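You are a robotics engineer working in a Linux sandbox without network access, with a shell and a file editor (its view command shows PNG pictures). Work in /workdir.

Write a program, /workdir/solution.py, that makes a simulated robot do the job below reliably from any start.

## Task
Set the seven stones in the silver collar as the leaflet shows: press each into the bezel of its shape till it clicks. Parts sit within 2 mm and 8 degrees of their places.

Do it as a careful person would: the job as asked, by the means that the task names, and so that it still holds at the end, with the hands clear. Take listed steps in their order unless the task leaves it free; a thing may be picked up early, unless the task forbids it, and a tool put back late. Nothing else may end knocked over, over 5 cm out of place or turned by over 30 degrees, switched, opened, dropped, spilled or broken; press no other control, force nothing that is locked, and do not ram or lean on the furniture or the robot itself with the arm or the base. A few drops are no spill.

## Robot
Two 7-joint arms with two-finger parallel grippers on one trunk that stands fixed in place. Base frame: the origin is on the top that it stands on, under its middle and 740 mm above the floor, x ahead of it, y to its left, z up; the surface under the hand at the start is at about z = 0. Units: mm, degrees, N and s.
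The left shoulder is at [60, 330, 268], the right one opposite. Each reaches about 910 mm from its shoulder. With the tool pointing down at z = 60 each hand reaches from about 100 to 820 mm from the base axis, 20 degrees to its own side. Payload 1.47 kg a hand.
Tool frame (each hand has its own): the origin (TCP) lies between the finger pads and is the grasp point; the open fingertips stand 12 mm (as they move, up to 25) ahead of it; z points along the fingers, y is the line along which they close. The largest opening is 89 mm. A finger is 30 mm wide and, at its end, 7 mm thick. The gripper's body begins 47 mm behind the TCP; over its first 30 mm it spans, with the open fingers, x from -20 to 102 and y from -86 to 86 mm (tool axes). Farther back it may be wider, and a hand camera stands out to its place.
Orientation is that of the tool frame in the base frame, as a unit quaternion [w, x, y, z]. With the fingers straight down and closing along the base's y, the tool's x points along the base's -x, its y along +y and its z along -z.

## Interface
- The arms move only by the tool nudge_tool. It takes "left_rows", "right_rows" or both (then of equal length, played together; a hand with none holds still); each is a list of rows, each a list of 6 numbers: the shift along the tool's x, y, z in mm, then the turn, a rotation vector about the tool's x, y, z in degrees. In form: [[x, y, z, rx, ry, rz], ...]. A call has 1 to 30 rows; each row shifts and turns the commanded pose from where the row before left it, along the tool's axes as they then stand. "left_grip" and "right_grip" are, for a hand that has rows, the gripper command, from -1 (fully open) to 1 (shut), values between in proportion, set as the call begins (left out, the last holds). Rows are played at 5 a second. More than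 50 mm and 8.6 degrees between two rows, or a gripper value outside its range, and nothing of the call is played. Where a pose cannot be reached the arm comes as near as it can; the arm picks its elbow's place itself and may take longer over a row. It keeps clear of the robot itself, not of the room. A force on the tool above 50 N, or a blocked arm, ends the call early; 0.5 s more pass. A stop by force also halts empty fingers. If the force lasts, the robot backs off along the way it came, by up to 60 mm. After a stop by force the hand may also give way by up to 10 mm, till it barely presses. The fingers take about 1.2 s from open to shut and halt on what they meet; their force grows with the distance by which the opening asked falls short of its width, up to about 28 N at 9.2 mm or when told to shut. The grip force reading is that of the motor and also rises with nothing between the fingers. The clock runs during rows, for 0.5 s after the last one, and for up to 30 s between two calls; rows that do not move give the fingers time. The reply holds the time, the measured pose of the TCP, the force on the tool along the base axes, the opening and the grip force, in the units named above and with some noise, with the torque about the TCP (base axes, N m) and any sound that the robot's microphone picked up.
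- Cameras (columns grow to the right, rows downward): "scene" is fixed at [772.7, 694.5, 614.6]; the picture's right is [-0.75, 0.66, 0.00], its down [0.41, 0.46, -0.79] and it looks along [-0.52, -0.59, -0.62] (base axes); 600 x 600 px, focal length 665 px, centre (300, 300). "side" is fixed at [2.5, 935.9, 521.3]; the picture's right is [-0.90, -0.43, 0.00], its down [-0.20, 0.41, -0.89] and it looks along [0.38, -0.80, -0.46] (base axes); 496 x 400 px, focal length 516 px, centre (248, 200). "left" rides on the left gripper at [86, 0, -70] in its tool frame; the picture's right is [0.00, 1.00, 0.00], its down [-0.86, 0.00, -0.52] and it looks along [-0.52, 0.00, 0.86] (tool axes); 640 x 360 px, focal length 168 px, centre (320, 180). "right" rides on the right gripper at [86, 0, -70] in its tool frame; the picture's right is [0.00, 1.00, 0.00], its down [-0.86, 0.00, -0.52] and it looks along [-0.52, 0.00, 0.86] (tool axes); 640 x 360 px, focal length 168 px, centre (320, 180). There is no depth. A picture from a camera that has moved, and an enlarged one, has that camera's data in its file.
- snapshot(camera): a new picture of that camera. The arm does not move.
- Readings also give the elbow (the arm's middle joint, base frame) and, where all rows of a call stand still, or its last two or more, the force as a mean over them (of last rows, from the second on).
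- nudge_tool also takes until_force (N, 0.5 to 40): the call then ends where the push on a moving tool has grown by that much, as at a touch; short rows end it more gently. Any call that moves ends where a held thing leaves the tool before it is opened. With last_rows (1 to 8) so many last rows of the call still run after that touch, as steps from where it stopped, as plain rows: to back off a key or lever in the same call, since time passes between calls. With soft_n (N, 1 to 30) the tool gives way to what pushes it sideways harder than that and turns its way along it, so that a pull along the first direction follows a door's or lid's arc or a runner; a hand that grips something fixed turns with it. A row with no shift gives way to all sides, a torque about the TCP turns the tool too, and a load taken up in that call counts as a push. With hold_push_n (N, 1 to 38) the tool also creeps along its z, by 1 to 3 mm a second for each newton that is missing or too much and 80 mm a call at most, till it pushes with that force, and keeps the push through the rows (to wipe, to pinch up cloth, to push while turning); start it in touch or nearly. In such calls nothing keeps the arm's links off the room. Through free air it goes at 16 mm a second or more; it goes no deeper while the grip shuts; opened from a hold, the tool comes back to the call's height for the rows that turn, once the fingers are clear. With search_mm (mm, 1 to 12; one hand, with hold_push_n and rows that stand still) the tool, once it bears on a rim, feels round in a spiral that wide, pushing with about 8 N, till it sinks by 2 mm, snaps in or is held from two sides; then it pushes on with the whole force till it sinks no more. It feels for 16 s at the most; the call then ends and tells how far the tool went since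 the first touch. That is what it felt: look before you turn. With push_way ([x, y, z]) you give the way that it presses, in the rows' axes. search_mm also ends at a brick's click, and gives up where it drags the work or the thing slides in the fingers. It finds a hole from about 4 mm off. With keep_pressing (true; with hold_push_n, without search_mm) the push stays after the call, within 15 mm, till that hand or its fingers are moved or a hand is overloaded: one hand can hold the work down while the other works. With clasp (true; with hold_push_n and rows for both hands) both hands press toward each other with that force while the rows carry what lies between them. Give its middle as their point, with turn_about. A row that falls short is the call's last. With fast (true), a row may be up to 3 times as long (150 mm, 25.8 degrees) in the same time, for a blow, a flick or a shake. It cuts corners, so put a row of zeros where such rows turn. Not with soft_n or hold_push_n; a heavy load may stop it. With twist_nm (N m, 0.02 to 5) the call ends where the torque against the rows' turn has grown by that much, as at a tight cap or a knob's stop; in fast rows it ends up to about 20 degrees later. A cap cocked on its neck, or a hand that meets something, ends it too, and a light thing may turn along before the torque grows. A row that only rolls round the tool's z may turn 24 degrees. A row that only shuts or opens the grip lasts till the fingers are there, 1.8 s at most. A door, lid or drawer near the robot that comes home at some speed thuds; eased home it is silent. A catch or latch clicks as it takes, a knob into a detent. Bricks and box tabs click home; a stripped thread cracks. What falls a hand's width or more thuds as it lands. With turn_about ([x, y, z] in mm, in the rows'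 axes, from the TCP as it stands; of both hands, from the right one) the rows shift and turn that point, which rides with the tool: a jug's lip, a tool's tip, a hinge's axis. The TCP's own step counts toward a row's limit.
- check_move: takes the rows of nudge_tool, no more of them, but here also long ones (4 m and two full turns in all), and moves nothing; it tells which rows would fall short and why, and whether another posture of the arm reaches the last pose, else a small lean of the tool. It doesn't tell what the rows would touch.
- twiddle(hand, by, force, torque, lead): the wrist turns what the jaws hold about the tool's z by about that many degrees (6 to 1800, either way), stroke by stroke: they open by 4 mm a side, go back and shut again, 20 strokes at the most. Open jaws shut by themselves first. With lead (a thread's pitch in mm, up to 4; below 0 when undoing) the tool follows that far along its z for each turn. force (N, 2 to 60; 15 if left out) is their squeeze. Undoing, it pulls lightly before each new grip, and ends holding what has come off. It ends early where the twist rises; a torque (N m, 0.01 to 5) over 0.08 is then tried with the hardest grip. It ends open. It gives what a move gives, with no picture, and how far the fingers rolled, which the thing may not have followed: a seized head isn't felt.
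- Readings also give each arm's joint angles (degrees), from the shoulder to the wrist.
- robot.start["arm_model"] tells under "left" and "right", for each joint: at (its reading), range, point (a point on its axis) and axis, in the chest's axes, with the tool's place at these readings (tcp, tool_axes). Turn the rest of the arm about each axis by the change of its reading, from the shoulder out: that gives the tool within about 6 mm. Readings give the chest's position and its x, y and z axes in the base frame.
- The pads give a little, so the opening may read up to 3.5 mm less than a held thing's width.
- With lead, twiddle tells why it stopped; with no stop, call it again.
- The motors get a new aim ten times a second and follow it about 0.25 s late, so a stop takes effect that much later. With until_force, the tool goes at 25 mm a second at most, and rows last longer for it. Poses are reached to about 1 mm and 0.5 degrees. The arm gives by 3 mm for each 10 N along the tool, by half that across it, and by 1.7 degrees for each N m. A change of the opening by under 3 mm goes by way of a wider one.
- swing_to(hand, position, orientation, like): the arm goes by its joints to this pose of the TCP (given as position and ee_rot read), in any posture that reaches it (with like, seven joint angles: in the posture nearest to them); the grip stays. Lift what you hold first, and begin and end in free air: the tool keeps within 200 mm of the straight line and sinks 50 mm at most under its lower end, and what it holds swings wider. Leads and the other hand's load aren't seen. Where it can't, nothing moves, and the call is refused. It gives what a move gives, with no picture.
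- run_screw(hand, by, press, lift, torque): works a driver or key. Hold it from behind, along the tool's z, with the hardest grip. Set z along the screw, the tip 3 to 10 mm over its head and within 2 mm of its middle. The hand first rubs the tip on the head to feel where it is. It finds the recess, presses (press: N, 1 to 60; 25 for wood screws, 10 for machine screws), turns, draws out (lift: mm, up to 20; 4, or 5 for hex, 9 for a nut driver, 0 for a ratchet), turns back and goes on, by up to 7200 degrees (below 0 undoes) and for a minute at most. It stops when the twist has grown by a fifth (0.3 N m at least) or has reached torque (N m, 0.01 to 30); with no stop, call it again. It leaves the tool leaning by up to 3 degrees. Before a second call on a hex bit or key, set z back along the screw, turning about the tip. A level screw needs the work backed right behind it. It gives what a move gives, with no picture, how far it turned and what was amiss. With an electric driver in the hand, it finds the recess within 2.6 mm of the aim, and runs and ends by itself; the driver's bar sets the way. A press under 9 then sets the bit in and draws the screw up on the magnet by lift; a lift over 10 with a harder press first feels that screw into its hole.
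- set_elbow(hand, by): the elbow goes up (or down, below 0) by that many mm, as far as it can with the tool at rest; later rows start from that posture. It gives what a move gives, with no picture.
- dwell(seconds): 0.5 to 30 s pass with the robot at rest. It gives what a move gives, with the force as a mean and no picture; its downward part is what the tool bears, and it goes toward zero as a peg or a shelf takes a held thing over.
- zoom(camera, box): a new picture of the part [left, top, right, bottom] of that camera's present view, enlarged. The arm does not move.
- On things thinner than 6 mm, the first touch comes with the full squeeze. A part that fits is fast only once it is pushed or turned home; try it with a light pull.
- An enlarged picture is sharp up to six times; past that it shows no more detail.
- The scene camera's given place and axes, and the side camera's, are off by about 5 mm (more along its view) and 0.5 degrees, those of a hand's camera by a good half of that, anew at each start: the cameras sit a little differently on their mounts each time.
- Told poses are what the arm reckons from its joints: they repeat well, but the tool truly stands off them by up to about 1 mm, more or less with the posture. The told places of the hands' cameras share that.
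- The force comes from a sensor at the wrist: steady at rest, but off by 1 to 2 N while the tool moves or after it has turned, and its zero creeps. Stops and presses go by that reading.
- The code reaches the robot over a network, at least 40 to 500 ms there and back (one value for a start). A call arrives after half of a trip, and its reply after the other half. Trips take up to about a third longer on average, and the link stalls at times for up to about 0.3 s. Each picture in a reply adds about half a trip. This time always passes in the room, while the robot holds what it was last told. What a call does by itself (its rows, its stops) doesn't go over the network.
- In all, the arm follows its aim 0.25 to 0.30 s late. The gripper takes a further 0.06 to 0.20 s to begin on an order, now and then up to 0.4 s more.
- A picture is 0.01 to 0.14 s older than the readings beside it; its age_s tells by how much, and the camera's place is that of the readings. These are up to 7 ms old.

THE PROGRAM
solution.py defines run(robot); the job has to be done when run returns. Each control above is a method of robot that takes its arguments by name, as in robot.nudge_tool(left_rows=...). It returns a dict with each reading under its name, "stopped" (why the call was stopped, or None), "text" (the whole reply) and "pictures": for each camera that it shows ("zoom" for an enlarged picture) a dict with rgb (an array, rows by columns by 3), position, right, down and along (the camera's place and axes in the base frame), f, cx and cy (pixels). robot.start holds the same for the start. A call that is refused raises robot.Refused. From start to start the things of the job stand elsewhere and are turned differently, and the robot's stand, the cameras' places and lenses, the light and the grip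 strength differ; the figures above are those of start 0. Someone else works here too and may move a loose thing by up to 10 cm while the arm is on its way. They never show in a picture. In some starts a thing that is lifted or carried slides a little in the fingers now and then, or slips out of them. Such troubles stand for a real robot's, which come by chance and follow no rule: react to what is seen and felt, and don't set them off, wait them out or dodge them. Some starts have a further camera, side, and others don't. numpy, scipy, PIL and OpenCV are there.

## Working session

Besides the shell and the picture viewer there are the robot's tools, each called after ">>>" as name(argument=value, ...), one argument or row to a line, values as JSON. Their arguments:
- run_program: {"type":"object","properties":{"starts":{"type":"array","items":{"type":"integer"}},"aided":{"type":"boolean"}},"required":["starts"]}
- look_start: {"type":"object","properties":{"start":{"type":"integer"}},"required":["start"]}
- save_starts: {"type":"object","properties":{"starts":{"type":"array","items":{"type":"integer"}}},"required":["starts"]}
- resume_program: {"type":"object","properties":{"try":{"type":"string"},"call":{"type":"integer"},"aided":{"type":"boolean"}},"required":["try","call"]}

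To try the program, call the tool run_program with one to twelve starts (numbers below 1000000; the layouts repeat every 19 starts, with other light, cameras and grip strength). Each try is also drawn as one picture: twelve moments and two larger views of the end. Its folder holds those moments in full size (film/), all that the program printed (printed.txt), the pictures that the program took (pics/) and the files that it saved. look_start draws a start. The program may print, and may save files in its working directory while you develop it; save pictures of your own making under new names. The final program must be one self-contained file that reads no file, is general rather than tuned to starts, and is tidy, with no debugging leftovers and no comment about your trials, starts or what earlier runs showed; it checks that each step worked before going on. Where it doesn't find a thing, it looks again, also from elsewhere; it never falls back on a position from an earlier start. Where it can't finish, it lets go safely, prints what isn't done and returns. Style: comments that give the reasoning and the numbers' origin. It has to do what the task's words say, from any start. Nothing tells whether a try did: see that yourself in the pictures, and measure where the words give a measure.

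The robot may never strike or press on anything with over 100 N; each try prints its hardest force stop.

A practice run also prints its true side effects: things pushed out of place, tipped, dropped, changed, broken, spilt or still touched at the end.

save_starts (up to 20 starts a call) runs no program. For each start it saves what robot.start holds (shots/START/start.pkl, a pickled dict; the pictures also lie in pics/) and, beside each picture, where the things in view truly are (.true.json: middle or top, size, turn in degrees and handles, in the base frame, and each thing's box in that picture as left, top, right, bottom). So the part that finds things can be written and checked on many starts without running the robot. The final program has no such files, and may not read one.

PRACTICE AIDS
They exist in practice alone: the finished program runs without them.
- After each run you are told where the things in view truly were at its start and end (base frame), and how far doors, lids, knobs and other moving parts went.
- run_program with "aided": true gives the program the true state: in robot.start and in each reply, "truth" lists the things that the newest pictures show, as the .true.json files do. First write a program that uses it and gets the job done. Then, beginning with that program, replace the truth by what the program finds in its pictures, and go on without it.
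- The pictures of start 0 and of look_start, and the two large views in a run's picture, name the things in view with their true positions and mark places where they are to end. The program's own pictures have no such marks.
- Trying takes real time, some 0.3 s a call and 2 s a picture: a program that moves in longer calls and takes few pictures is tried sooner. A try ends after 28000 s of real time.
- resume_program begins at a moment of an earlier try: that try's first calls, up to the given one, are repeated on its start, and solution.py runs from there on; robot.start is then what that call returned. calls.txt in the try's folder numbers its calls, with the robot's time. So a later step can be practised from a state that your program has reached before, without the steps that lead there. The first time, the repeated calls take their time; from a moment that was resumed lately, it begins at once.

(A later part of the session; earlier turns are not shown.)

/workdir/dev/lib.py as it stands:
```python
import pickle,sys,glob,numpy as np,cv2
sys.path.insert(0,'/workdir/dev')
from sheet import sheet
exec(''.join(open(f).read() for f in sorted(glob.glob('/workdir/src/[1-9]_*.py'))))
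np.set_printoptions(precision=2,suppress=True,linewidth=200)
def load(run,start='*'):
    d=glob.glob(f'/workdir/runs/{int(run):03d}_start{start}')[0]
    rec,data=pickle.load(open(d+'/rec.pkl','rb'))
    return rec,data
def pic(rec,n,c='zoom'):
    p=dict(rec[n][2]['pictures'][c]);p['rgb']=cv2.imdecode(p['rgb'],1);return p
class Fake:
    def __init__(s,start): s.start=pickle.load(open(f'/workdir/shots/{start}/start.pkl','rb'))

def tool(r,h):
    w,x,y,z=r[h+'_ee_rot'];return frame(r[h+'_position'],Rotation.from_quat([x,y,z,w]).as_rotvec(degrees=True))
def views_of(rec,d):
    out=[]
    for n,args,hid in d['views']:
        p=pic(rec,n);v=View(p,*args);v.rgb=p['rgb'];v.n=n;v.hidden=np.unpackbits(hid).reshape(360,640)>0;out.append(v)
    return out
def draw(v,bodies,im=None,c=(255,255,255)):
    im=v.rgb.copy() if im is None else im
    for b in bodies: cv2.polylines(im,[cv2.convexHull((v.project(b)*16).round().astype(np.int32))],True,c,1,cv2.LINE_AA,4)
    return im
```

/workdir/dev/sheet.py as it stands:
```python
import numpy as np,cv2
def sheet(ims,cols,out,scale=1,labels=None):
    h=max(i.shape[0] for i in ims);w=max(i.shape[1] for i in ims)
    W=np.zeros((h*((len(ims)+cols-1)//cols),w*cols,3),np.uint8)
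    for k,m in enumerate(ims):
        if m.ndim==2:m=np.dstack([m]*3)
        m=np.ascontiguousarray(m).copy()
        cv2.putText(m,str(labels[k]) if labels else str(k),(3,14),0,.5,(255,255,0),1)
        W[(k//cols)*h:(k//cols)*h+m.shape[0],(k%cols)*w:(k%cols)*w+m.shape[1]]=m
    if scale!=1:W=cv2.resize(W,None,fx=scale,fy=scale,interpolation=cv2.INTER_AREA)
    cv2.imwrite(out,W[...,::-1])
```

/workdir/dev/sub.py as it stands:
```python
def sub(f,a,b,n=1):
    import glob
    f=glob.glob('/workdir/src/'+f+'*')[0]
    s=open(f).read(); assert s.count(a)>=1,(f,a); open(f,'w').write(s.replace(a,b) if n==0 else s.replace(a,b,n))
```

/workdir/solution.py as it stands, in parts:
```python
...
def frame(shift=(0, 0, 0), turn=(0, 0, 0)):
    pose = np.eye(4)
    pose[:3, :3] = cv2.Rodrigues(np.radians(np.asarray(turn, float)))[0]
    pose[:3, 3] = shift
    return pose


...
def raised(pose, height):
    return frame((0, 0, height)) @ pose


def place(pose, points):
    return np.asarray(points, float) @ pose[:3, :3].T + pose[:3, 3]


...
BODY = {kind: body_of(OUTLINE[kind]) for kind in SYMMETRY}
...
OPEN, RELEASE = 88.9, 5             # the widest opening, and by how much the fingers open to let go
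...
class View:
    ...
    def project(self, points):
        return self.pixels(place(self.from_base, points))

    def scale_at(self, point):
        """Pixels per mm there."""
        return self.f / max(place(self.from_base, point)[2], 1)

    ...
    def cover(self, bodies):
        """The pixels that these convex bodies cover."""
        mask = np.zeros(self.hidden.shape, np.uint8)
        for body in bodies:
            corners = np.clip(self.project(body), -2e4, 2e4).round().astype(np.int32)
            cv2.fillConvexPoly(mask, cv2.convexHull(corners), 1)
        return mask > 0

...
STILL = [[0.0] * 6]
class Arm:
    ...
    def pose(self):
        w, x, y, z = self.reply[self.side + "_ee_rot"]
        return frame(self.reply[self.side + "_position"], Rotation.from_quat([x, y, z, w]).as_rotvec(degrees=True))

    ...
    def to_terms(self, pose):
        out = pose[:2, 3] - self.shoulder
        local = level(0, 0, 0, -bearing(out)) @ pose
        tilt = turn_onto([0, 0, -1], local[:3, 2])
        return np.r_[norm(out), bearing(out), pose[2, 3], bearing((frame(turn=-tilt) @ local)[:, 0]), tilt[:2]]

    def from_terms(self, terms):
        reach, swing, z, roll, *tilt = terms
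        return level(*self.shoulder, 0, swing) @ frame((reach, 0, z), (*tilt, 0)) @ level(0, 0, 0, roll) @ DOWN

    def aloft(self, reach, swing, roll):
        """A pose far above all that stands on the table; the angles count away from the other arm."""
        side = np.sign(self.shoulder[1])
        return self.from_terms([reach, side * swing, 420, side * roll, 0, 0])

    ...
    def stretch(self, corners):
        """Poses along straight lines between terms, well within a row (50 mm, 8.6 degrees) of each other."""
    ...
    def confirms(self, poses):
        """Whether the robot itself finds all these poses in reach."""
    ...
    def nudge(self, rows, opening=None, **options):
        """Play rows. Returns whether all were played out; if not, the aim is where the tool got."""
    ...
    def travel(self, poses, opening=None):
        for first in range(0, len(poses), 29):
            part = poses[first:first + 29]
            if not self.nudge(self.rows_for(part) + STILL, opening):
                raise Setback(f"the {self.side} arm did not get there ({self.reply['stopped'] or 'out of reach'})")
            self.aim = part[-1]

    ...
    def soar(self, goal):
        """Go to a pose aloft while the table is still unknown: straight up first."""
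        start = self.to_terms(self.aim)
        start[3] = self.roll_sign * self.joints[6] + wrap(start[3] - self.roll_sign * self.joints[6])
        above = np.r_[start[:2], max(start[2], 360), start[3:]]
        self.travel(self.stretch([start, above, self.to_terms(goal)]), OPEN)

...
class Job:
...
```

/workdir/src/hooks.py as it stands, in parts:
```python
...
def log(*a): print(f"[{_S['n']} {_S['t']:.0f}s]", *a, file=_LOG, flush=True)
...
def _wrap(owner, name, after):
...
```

```bash
cd /workdir/dev && python3 - <<'EOF'
from sub import sub
sub('3','''        view.tool = view.pose @ inv(self.camera @ self.mount)
        view.hidden = view.cover([place(view.tool, block)''','''        view.hidden = view.cover([place(self.pose, block)''')
sub('2','''        self.tool = None
''','')
sub('2',"its camera, the tool's pose, and","its camera, and")
sub('5','view.tool','arm.pose',0)
sub('hooks','view.tool','_S["tool"]',0)
sub('hooks','#MORE','''_wrap(Arm, 'look', lambda r, arm, p: _S.update(tool=arm.pose))
#MORE''')
EOF
cat > rc.py <<'EOF'
from lib import *
# rc.py run start [first last]: recheck pictures with fitted outlines
rec,data=load(sys.argv[1],sys.argv[2]);sel=[int(a) for a in sys.argv[3:]]
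ims=[];lab=[]
for d in data:
    if d['views'][-1][0] in sel:
        for v in views_of(rec,d):
            im=v.rgb.copy();im[v.hidden]=im[v.hidden]*.7+[0,0,50]
            if 'pose' in d: draw(v,[place(d['pose'],BODY[d['kind']])],im,(0,255,0))
            if d['result'] is not None: draw(v,[place(d['result'],BODY[d['kind']])],im)
            c=v.project(d['pose'][:3,3]+[0,0,5] if 'pose' in d else d['near']);h=int(26*v.scale_at(d['pose'][:3,3] if 'pose' in d else d['near']))
            ims.append(cv2.resize(cv2.getRectSubPix(im,(2*h,2*h),tuple(map(float,c))),(360,360),interpolation=cv2.INTER_CUBIC));lab.append(v.n)
sheet(ims,min(4,len(ims)),'/workdir/dev/a.png',1,lab)
EOF
python3 rc.py 7 0 58 89 129 158
cat > exp.py <<'EOF'

def run(robot):
    job = Job(robot)
    L, R = job.arms
    R.soar(R.rest)
    L.soar(L.aloft(280, 0, 0))
    L.travel(L.stretch([L.to_terms(L.aim), np.array([200, 0, 90, 0, 0, 25])]))
    for op in (OPEN, 60, 40, 26):
        L.nudge(STILL, op)
        for roll, lean in ((0, 35), (30, 35), (60, 45), (90, 45), (140, 45)):
            lo, hi = 70, 150
            for _ in range(5):
                r = (lo + hi) / 2
                t = L.from_terms([r, 0, 6, roll, 0, lean]) @ frame((0, 0, -25))
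                if L.confirms([L.from_terms([200, 0, 90, roll, 0, lean]), t]): hi = r
                else: lo = r
            log('EXP open', op, 'roll', roll, 'lean', lean, 'tip r', hi)
    L.travel(L.stretch([L.to_terms(L.aim), np.array([300, 0, 90, 0, 0, 0]), np.array([330, -60, 120, -100, 0, 0]), np.array([480, -60, 120, -100, 0, 0])]))
    for by in (100, 100):
        L.reply = robot.set_elbow(hand='left', by=by); log('EXP elbow', L.reply['left_elbow'], L.reply['text'][:200])
    L.travel(L.stretch([L.to_terms(L.aim), np.array([330, -60, 120, -100, 0, 0]), np.array([330, 10, 120, 100, 0, 0])]))
    L.reply = robot.set_elbow(hand='left', by=by); log('EXP elbow', L.reply['left_elbow'], L.reply['text'][:200])
    for terms in ([330, -20, 90, 0, 0, 0], [430, -50, 90, 40, 0, 0], [280, -10, 90, -40, 0, 0]):
        L.travel(L.stretch([L.to_terms(L.aim), np.array(terms)]))
        for i in range(3):
            log('EXP still', L.pose[:3, 3] - L.aim[:3, 3]); L.nudge(STILL * 8)
        for i in range(3):
            L.travel([raised(L.aim, -2 * k) for k in (1, 2, 3)]); log('EXP down', L.pose[:3, 3] - L.aim[:3, 3])
        for amp in (1.5, 1.5):
            a = L.aim
            L.travel([frame(np.array(d) * amp * s) @ a for d, s in zip([(1, 1, 1), (-1, -1, -1), (1, -1, -1), (-1, 1, 1), (1, 1, -1), (-1, -1, 1), (0, 0, 0)], (1, .85, .7, .55, .4, .25, 0))])
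            log('EXP wiggle', L.pose[:3, 3] - L.aim[:3, 3])
EOF
cd ..; cat src/[1-9]_*.py dev/exp.py src/hooks.py > solution.py
```

```text
(no output)
```

View /workdir/dev/a.png

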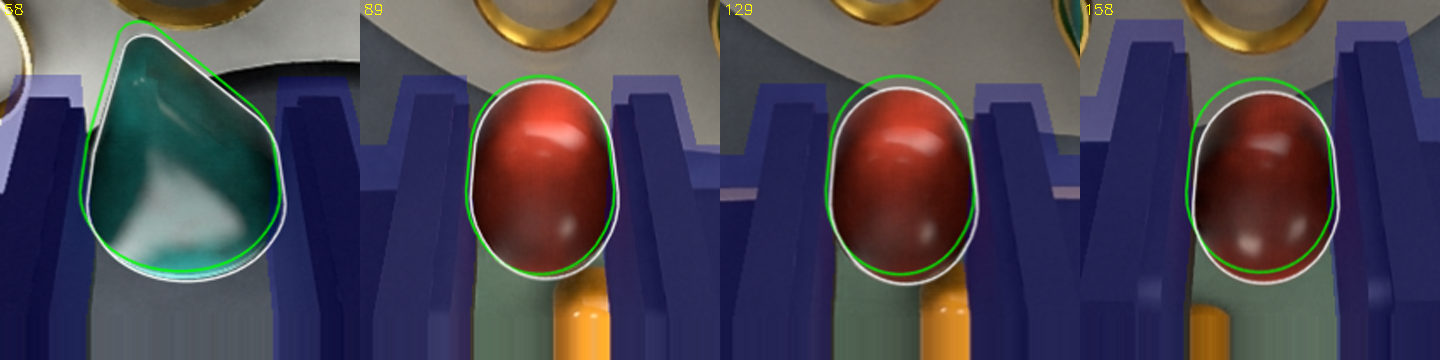

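>>> run_program(
  starts=[6],
  aided=true,
)

```text
start 6: the program ran to its end; ended at 101 s after 141 calls; force stops 0; side effects: none; picture: runs/008_start6/film.png
truly, at the start (base frame, mm): teardrop stone middle [316.0, -231.0, 11.0], turned 132.0 degrees; oval stone middle [169.0, 54.0, 6.0], turned 155.0 degrees; oval stone middle [139.0, -146.0, 6.0], turned -40.0 degrees; square stone middle [453.0, 218.0, 6.0], turned -53.0 degrees; square stone middle [412.0, -350.0, 6.0], turned 17.0 degrees; round stone middle [202.0, 133.0, 6.0], turned 13.0 degrees; round stone middle [446.0, 271.0, 6.0], turned 93.0 degrees; beige stone mat middle [359.0, -206.0, 3.0], turned -93.0 degrees; silver collar middle [363.0, 20.0, 25.0], turned -90.0 degrees; leaflet middle [612.0, 54.0, 133.0], turned -84.0 degrees; beige stone mat middle [340.0, 255.0, 3.0], turned -90.0 degrees
truly, at the end (base frame, mm): teardrop stone middle [316.0, -231.0, 11.0], turned 132.0 degrees; oval stone middle [169.0, 54.0, 6.0], turned 155.0 degrees; oval stone middle [139.0, -146.0, 6.0], turned -40.0 degrees; square stone middle [453.0, 218.0, 6.0], turned -53.0 degrees; square stone middle [412.0, -350.0, 6.0], turned 17.0 degrees; round stone middle [202.0, 133.0, 6.0], turned 13.0 degrees; round stone middle [446.0, 271.0, 6.0], turned 93.0 degrees; beige stone mat middle [340.0, 255.0, 3.0], turned -90.0 degrees; silver collar middle [363.0, 20.0, 25.0], turned -90.0 degrees; leaflet middle [612.0, 54.0, 133.0], turned -84.0 degrees; green stock tub middle [681.0, 420.0, 35.0], turned -90.0 degrees; pink stock tub middle [661.0, 488.0, 35.0], turned -90.0 degrees; white stock tub middle [667.0, 556.0, 35.0], turned -90.0 degrees
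```

```bash
cd /workdir; grep 'EXP\|set_e\|CRASH\|REFUS' -B0 runs/008_start6/log.txt | cut -c1-150;  grep -B1 'set_e' runs/008_start6/log.txt | grep nudge | cut -c1-150
```

```text
[10 18s] EXP open 88.9 roll 0 lean 35 tip r 72.5
--
[15 18s] EXP open 88.9 roll 30 lean 35 tip r 97.5
--
[20 18s] EXP open 88.9 roll 60 lean 45 tip r 110.0
--
[25 18s] EXP open 88.9 roll 90 lean 45 tip r 112.5
--
[30 18s] EXP open 88.9 roll 140 lean 45 tip r 100.0
--
[36 21s] EXP open 60 roll 0 lean 35 tip r 77.5
--
[41 21s] EXP open 60 roll 30 lean 35 tip r 100.0
--
[46 21s] EXP open 60 roll 60 lean 45 tip r 110.0
--
[51 21s] EXP open 60 roll 90 lean 45 tip r 107.5
--
[56 21s] EXP open 60 roll 140 lean 45 tip r 102.5
--
[62 24s] EXP open 40 roll 0 lean 35 tip r 80.0
--
[67 24s] EXP open 40 roll 30 lean 35 tip r 97.5
--
[72 24s] EXP open 40 roll 60 lean 45 tip r 102.5
--
[77 24s] EXP open 40 roll 90 lean 45 tip r 102.5
--
[82 24s] EXP open 40 roll 140 lean 45 tip r 97.5
--
[88 27s] EXP open 26 roll 0 lean 35 tip r 82.5
--
[93 27s] EXP open 26 roll 30 lean 35 tip r 92.5
--
[98 27s] EXP open 26 roll 60 lean 45 tip r 95.0
--
[103 27s] EXP open 26 roll 90 lean 45 tip r 97.5
--
[108 27s] EXP open 26 roll 140 lean 45 tip r 92.5
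--
[110 36s]    . set_e l 0 {'by': 100} [299.5, -85.9, 120.3] F [-0.3, -0.2, 0.2] w 26.0 q [52, 10, 8, 124, -2, 46, -99] {'left ': 'row 1'}
[110 36s] EXP elbow [117.2, 243.9, 547.0] time: 36.2
--
[111 37s]    . set_e l 0 {'by': 100} [299.5, -85.9, 120.3] F [-0.2, -0.2, 0.0] w 26.0 q [52, 10, 8, 124, -2, 46, -99] {'left ': 'row 1'}
[111 37s] EXP elbow [117.2, 243.9, 547.0] time: 37.1
--
[114 47s]    . set_e l 0 {'by': 100} [385.7, 386.8, 120.0] F [-0.1, -0.2, 0.0] w 26.0 q [-15, -17, 6, 154, 2, 43, 98] {'left ': 'row 1'}
[114 47s] EXP elbow [25.9, 314.9, 562.9] time: 47.1
--
[115 51s] EXP still [ 0.33 -0.96 -0.9 ]
--
[116 54s] EXP still [ 0.33 -0.86 -0.9 ]
--
[117 56s] EXP still [ 0.33 -0.86 -0.9 ]
--
[119 59s] EXP down [ 0.33 -0.96 -1.  ]
--
[120 61s] EXP down [ 0.33 -0.76 -0.9 ]
--
[121 62s] EXP down [-0.17 -0.16 -0.6 ]
--
[122 64s] EXP wiggle [ 0.03 -0.36 -0.7 ]
--
[123 66s] EXP wiggle [-0.17  0.04 -0.5 ]
--
[124 68s] EXP still [-0.47 -0.32 -0.5 ]
--
[125 71s] EXP still [-0.47 -0.32 -0.5 ]
--
[126 73s] EXP still [-0.47 -0.32 -0.5 ]
--
[128 76s] EXP down [-0.37 -0.42 -0.6 ]
--
[129 78s] EXP down [-0.07 -0.82 -0.4 ]
--
[130 79s] EXP down [-0.67 -0.42 -0.3 ]
--
[131 81s] EXP wiggle [-1.07 -0.42 -0.2 ]
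--
[132 84s] EXP wiggle [-1.07 -0.62 -0.4 ]
--
[133 86s] EXP still [-0.31 -0.8  -0.7 ]
--
[134 88s] EXP still [ 0.09 -1.   -0.5 ]
--
[135 90s] EXP still [ 0.09 -1.   -0.5 ]
--
[137 94s] EXP down [-0.01 -0.7  -0.4 ]
--
[138 95s] EXP down [ 0.29 -0.6  -0.7 ]
--
[139 97s] EXP down [ 0.49 -0.9  -0.6 ]
--
[140 99s] EXP wiggle [-0.21 -0.9  -0.6 ]
--
[141 101s] EXP wiggle [-0.51 -0.5  -0.5 ]
[109 35s]    . nudge l 30  [299.6, -86.3, 120.3] F [-0.1, 0.2, -0.1] w 26.0 q [52, 10, 8, 124, -2, 46, -99] 
[113 46s]    . nudge l 10  [385.7, 387.0, 120.1] F [-0.2, -0.3, 0.0] w 26.0 q [-15, -17, 6, 154, 2, 44, 98] 
```

```bash
cd /workdir; for s in 0 6 2; do grep -B3 'fingers met' runs/007_start$s/log.txt | grep 'RECH\|until' | sed 's/array//g; s/np.float64//g; s/  */ /g' | cut -c1-175; done; echo; dev/lg 7 6 | awk '{n=substr($1,2)+0} n>250' | grep -v gold | cut -c1-170; grep -B3 'unclear' runs/007_start2/log.txt | cut -c1-150
```

```text
[109 200s] RECHECK ((-0.2), ([0.25, 0.04, 0.02]), 'oval [313.06 213.15 31.37] yaw -2.5 tilt 4.5 | err [ 1.06 -0.85 1.37] dyaw 0.5 truetilt 0') 0.91
[110 204s] . nudge l 12 {'until_force': 5} [314.6, 214.0, 52.0] F [0.4, -0.3, 1.5] w 30.2 q [15, -18, 12, 170, 5, 23, 20] {'stopped': "stopped in row 12 (left hand): the force
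[231 411s] RECHECK ((-2.7), ([ 0.01, -0.06, -0. ]), 'square [334.82 106.95 30.3 ] yaw 39.9 tilt 0.0 | err [-0.18 -0.05 0.3 ] dyaw -2.1 truetilt 0') 0.59
[232 415s] . nudge l 12 {'until_force': 5} [334.0, 107.5, 49.2] F [0.1, -0.1, 0.6] w 31.0 q [26, -1, 13, 153, 1, 28, -12] {'stopped': "stopped in row 12 (left hand): the force
[245 433s] RECHECK ((-0.2), ([-0.39, -0.19, -0. ]), 'square [223.5 44.1 6.3] yaw -32.6 tilt 0.0 | err [0.5 0.1 0.3] dyaw -0.6 truetilt 0') 0.95
[246 436s] . nudge l 12 {'until_force': 5} [223.0, 44.5, 42.9] F [-0.4, 0.0, 0.6] w 30.2 q [42, -4, 18, 158, 3, 26, -64] {'stopped': "stopped in row 10 (left hand): the force 
[91 159s] RECHECK ((-0.3), ([ 0.36, 0.09, -0.13]), 'oval [ 285.23 -149.94 10.6 ] yaw -36.5 tilt 20.3 | err [ 0.23 -0.94 0.6 ] dyaw 1.5 truetilt 21') 1.0
[92 163s] . nudge r 12 {'until_force': 5} [288.1, -157.8, 30.6] F [-0.2, -1.3, 1.9] w 30.0 q [-92, 14, 115, 165, 18, 24, 46] {'stopped': "stopped in row 12 (right hand): the f
[268 442s] RECHECK ((-0.1), ([-0.18, -0.3 , 0.12]), 'square [264.8 -95.95 10.63] yaw 79.8 tilt 20.3 | err [-0.2 0.05 0.63] dyaw 1.8 truetilt 19') 0.67
[269 446s] . nudge r 12 {'until_force': 5} [271.0, -98.5, 31.9] F [-1.1, 0.2, 1.8] w 30.8 q [-24, 22, 68, 143, -20, 52, -17] {'stopped': "stopped in row 12 (right hand): the f

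[251 332s] RECHECK ((0.3), ([-0.39, 0.91, -0.01]), 'square [332.66 110.42 52.27] yaw 39.1 tilt 0.4 | err [-0.34 0.42 0.27] dyaw 0.1 truetilt 0') 0.69
[251 332s] goal [343.55 91.88 53.8 ]
[256 339s] SET square 3
[269 349s] STONE round [523.31 323.64 6.3 ] yaw -0.4 tilt 0.0 | err [0.31 0.64 0.3 ] dyaw 0.0 truetilt 0 cpu 0.2
[270 349s] PLAN set left ('hold [ -0. 0. -29.4 0. 0. 0. ] w 18.0 open 28.0 tooltilt 0', 5, 'roll', 0) cpu 0.1
[274 352s] RECHECK ((-2.7), ([-0.33, 0.34, 0. ]), 'round [522.98 323.3 6.3 ] yaw -3.0 tilt 0.0 | err [-0.02 0.3 0.3 ] dyaw 0.0 truetilt 0') 1.0
[280 362s] RECHECK ((8.1), ([-0.87, 0.45, 0.01]), 'round [350.46 99.1 52.58] yaw 4.0 tilt 0.0 | err [-0.54 0.1 -0.42] dyaw 0.0 truetilt 0') 1.0
[280 362s] goal [378.18 98.24 54.5 ]
[287 371s] SET round 5
[294 377s] STONE round [202.24 132.81 6.3 ] yaw 8.0 tilt 0.0 | err [ 0.24 -0.19 0.3 ] dyaw 0.0 truetilt 0 cpu 0.2
[295 377s] PLAN set left ('hold [ 0. 0. -29.4 0. -0. 45. ] w 18.0 open 28.0 tooltilt 0', 6, 'roll', 2) cpu 0.0
[299 381s] RECHECK ((-3.9), ([-0.03, -0.09, -0. ]), 'round [202.29 132.88 6.3 ] yaw -10.8 tilt 0.0 | err [ 0.29 -0.12 0.3 ] dyaw 0.0 truetilt 0') 1.0
[308 392s] RECHECK ((-7.4), ([-0.63, 0.5 , -0.01]), 'round [349.42 -35.63 51.93] yaw -11.1 tilt 0.7 | err [ 0.42 0.37 -0.07] dyaw 0.0 truetilt 1') 1.0
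[308 392s] goal [365.48 -54.18 53.29]
[321 412s] STONE round [371.61 -56.26 34.09] yaw -9.9 tilt 167.5 | err [ 7.61 -0.26 4.09] dyaw 0.0 truetilt 0 cpu 0.2
[321 412s] PLAN set left None cpu 0.0
[361 412s] PLAN lay left None cpu 1.8
[368 422s] STONE round [368.54 -59.8 35.28] yaw -8.3 tilt 10.1 | err [ 4.54 -3.8 5.28] dyaw 0.0 truetilt 0 cpu 0.2
[369 422s] PLAN set left ('hold [ 0. 0. -29.4 0. -0. 45. ] w 18.0 open 28.0 tooltilt 10', 6, 'roll', -2) cpu 0.0
[373 425s] RECHECK ((-0.7), ([ 0.29, 1.16, -0.15]), 'round [367.79 -60.75 35.28] yaw -9.0 tilt 10.1 | err [ 3.79 -4.75 5.28] dyaw 0.0 truetilt 0') 0.73
[379 432s] RECHECK None 0.38
[379 432s] SETBACK in line_up the round stone sits badly in the fingers
[390 443s] STONE ('round', ([346.61, -26.69, 31. ]), None) cpu 0.0
[397 448s] STONE round [346.31 -29.11 33.36] yaw 4.7 tilt 23.4 | err [ 0.31 -1.11 -0.64] dyaw 0.0 truetilt 21 cpu 0.2
[397 448s] PLAN set left None cpu 0.0
[398 448s] PLAN lay left ('hold [ 12.32 0. -28.88 -32.57 -8.73 146.91] w 18.0 open 28.0 tooltilt 8', ([456.15, -50.36, 56.77, -90.87, 2.69, -7.74]), ([453.38, -43.2 , 58.
[402 455s] RECHECK ((-0.3), ([-2.55, 0.12, 0.09]), 'round [348.23 -27.42 33.36] yaw 4.3 tilt 23.4 | err [ 2.23 0.58 -0.64] dyaw 0.0 truetilt 21') 0.86
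[420 477s] STONE round [391.07 19.29 33.5 ] yaw 21.2 tilt 0.0 | err [0.07 0.29 0.5 ] dyaw 0.0 truetilt 0 cpu 0.2
[421 477s] PLAN set left ('hold [ 0. 0. -29.4 0. -0. 45. ] w 18.0 open 28.0 tooltilt 0', 6, 'roll', 4) cpu 0.0
[425 481s] RECHECK ((3.3), ([-0.35, -0.05, -0. ]), 'round [390.83 19.55 33.5 ] yaw 9.6 tilt 0.0 | err [-0.17 0.55 0.5 ] dyaw 0.0 truetilt 0') 1.0
[432 489s] RECHECK ((-2.4), ([-0.17, 0.38, 0. ]), 'round [348.85 -35.77 52.59] yaw -6.9 tilt 0.6 | err [-0.15 0.23 -0.41] dyaw 0.0 truetilt 0') 0.86
[432 489s] goal [365.29 -55.46 53.8 ]
[439 499s] SET round 6
[442 501s] inspect True
[444 506s] end real 702 cpu 17
[277 456s]     edges [ -0.28   2.66   4.96   4.43 -13.18   4.69] 0.67
[277 456s]     edges [ 0.79  1.04  1.22  0.   -0.    7.16] 0.43
[277 456s] STONE ('square', array([262.33, -94.02,   9.  ]), None) cpu 0.2
[277 456s] SETBACK in advance the square stone's outline is unclear
```

```bash
cd /workdir && wc -l src/*.py && cat dev/build.sh && cat src/1_model.py
```

```text
  193 src/1_model.py
  322 src/2_vision.py
  399 src/3_arm.py
  144 src/4_grasp.py
  313 src/5_job.py
   94 src/hooks.py
 1465 total
cd /workdir; cat src/[1-9]_*.py > solution.py
[ "$1" = final ] || cat src/hooks.py >> solution.py
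python3 -m py_compile solution.py
"""Set the seven stones in the silver collar, in the leaflet's order.

Both hands look over the table from above and calibrate their cameras on the
collar. Then each stone is measured from close by, gripped high on its wall,
lined up with its bezel by sight and pressed in till it clicks. A stone that
cannot be gripped that way where it lies is first laid on the flat disc in the
middle of the board. Units: mm, degrees, N. A pose is a 4 x 4 matrix.
"""
from contextlib import suppress
from dataclasses import dataclass, replace
from functools import lru_cache
from itertools import islice, product

import cv2
import numpy as np
from numpy.linalg import inv, norm
from scipy.ndimage import gaussian_filter1d, map_coordinates
from scipy.spatial.transform import Rotation


class Setback(Exception):
    """A step did not work out; the job looks again and tries anew."""


# ---------------------------------------------------------------- geometry

def frame(shift=(0, 0, 0), turn=(0, 0, 0)):
    pose = np.eye(4)
    pose[:3, :3] = cv2.Rodrigues(np.radians(np.asarray(turn, float)))[0]
    pose[:3, 3] = shift
    return pose


def level(x, y, z, yaw):
    return frame((x, y, z), (0, 0, yaw))


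def raised(pose, height):
    return frame((0, 0, height)) @ pose


def place(pose, points):
    return np.asarray(points, float) @ pose[:3, :3].T + pose[:3, 3]


def step_between(a, b):
    """The shift and turn that lead from pose a to pose b, in a's axes."""
    step = inv(a) @ b
    return np.r_[step[:3, 3], Rotation.from_matrix(step[:3, :3]).as_rotvec(degrees=True)]


def turn_onto(a, b):
    """The shortest turn that takes direction a to direction b."""
    axis = np.cross(a, b)
    return axis / max(norm(axis), 1e-9) * np.degrees(np.arctan2(norm(axis), np.dot(a, b)))


def bearing(vector):
    return np.degrees(np.arctan2(vector[1], vector[0]))


def heading(angle):
    angle = np.radians(angle)
    return np.stack([np.cos(angle), np.sin(angle)], -1)


def wrap(angle, period=360):
    return (angle + period / 2) % period - period / 2


def tilt_of(pose):
    return np.degrees(np.arccos(np.clip(pose[2, 2], -1, 1)))


def at_height(outline, z):
    return np.c_[outline, np.full(len(outline), float(z))]


def lattice(*axes):
    return np.stack(np.meshgrid(*axes, indexing="ij"), -1).reshape(-1, len(axes)).astype(float)


def solve(misfit, x, spread, rounds=5):
    """Gauss-Newton with Cauchy weights; spread is how far each unknown may stray from 0."""
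    prior = np.diag(1 / np.square(spread, dtype=float))
    for _ in range(rounds):
        r = misfit(x)
        slope = np.stack([(misfit(x + d) - r) / 1e-3 for d in 1e-3 * np.eye(len(x))], 1)
        weighted = slope.T / (1 + r * r)
        x = x - np.linalg.solve(weighted @ slope + prior, weighted @ r + prior @ x)
    return x


# ---------------------------------------------------------------- the parts
# All sizes are the parts' own, measured in close pictures and by touch.

NORMALS = heading(np.arange(3.75, 360, 7.5))
WALL, TOP = 8.5, 12.6       # a stone is an upright wall with a low dome on it
MIDDLE = np.array([0, 0, 6.0])
RIM, RIM_WIDTH = 3.5, 1.8   # a bezel's height, and how much wider it is than its stone
SYMMETRY = {"teardrop": 360, "oval": 180, "square": 90, "round": 15}


def outline_of(kind):
    """For each of NORMALS, the stone's outermost point that way."""
    if kind == "round":
        return 9 * NORMALS
    if kind == "oval":
        return NORMALS * [14 ** 2, 10 ** 2] / norm(NORMALS * [14, 10], axis=1)[:, None]
    if kind == "square":    # 21 wide, with corners of radius 3
        return 7.5 * np.sign(NORMALS) + 3 * NORMALS
    belly, point = 13.5 * NORMALS, 3 * NORMALS - [20.5, 0]
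    return np.where(((point - belly) * NORMALS).sum(1, keepdims=True) > 0, point, belly)


def body_of(outline):
    dome = [at_height(outline * c, WALL + (TOP - WALL) * s) for c, s in heading(np.arange(0, 90, 20))]
    return np.vstack([at_height(outline, 0)] + dome)


OUTLINE = {kind: outline_of(kind) for kind in SYMMETRY}
BODY = {kind: body_of(OUTLINE[kind]) for kind in SYMMETRY}


class Seat:
    """A bezel: the pose of its stone and its own outer wall, in the collar's frame."""

    def __init__(self, kind, x, y, yaw=0):
        self.kind, self.pose = kind, level(x, y, 0, yaw)
        outer = OUTLINE[kind] + RIM_WIDTH * NORMALS
        self.wall = place(self.pose, np.vstack([at_height(outer, 0), at_height(outer, RIM)]))
        self.stone = place(self.pose, BODY[kind])


# The collar's frame lies on the floor of the teardrop's bezel, with x toward the
# neck opening. The seats are listed in the order of the leaflet's steps.
SEATS = [Seat("teardrop", 0, 0),
         Seat("oval", 8.8, 40.9), Seat("oval", 8.8, -40.9),
         Seat("square", 36.7, 66.9, 45), Seat("square", 36.7, -66.9, 45),
         Seat("round", 68.5, 76.2), Seat("round", 68.5, -76.2)]
FLOOR, BOARD_TOP, DISC_TOP, MAT_TOP = 24.0, 21.6, 27.2, 5.0     # heights over the table
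BOARD = lattice([-48, 185], [-127, 127])
PLATE = NORMALS * [89, 95.5] + [58, 0]
DISC_MIDDLE, DISC_RADIUS = np.array([88.0, 0]), 60
PINS = [3.5 * NORMALS + [-1.5, side * 77] for side in (1, -1)]

# The leaflet's frame lies in the middle of its foot, with x toward its back.
LEAFLET_HALF, LEAFLET_DEPTH, LEAFLET_TOP, LEAFLET_RUN = 210, 193, 265, 153
LEAFLET = np.array([(x, y, z) for y in (-LEAFLET_HALF, LEAFLET_HALF)
                    for x, z in ((0, 0), (LEAFLET_DEPTH, 0), (LEAFLET_RUN, LEAFLET_TOP))], float)

# ---------------------------------------------------------------- the hand

OPEN, RELEASE = 88.9, 5             # the widest opening, and by how much the fingers open to let go
DOWN = frame(turn=(180, 0, 0))      # fingers down, camera toward +x
# The gripper's body and its camera, in the tool's frame.
HOUSING = np.vstack([lattice([-38, 0, 38], [-30, 0, 30], [-150, -100, -55]),
                     lattice([-20, 20], [-60, 60], [-150, -100, -55]),
                     lattice([65, 88, 110], [-24, 0, 24], [-110, -85, -60])])


def tip_length(opening):
    """How far the fingertips stand ahead of the TCP: they swing on links 55 long."""
    return np.sqrt(55 ** 2 - (opening / 2 - 9) ** 2) - 29.7


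@lru_cache(None)
def finger_points(shut, opened, margin=0):
    """Points on all that the two fingers sweep between two openings, in the tool's frame."""
    tip, wide = tip_length(shut), 15 + margin
    # A finger is 30 wide with rounded corners, 7 thick at its end and thicker from 18 up.
    edge = [(x, 0) for x in np.linspace(4 - wide, wide - 4, 9)]
    edge += [(side * (wide - cut), up) for side in (1, -1) for cut, up in ((1.2, 1.2), (0, 4), (0, 10))]
    end = [(x, y, tip - up) for x, up in edge for y in np.linspace(shut / 2, opened / 2 + 7 + margin, 5)]
    root = [(x, opened / 2 + out + margin, tip - up)
            for x in (-wide, 0, wide) for out, up in ((14, 18), (25, 38), (42, 68))]
    one = np.array(end + root)
    return np.vstack([one, one * [1, -1, 1]])


def hand_points(opening):
    return np.vstack([finger_points(opening, opening), HOUSING])


def finger_blocks(opening):
    """Convex blocks that cover the fingers in the hand's own picture."""
    tip, half = tip_length(opening), opening / 2
    blocks = [lattice([-16, 16], [half - .4, half + 8], [-50, tip + .5]),
              lattice([-16, 16], [half, half + 15], [-50, tip - 14]),
              lattice([-18, 18], [half, half + 45], [-50, tip - 34])]
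    return [block * [1, side, 1] for block in blocks for side in (1, -1)]
```

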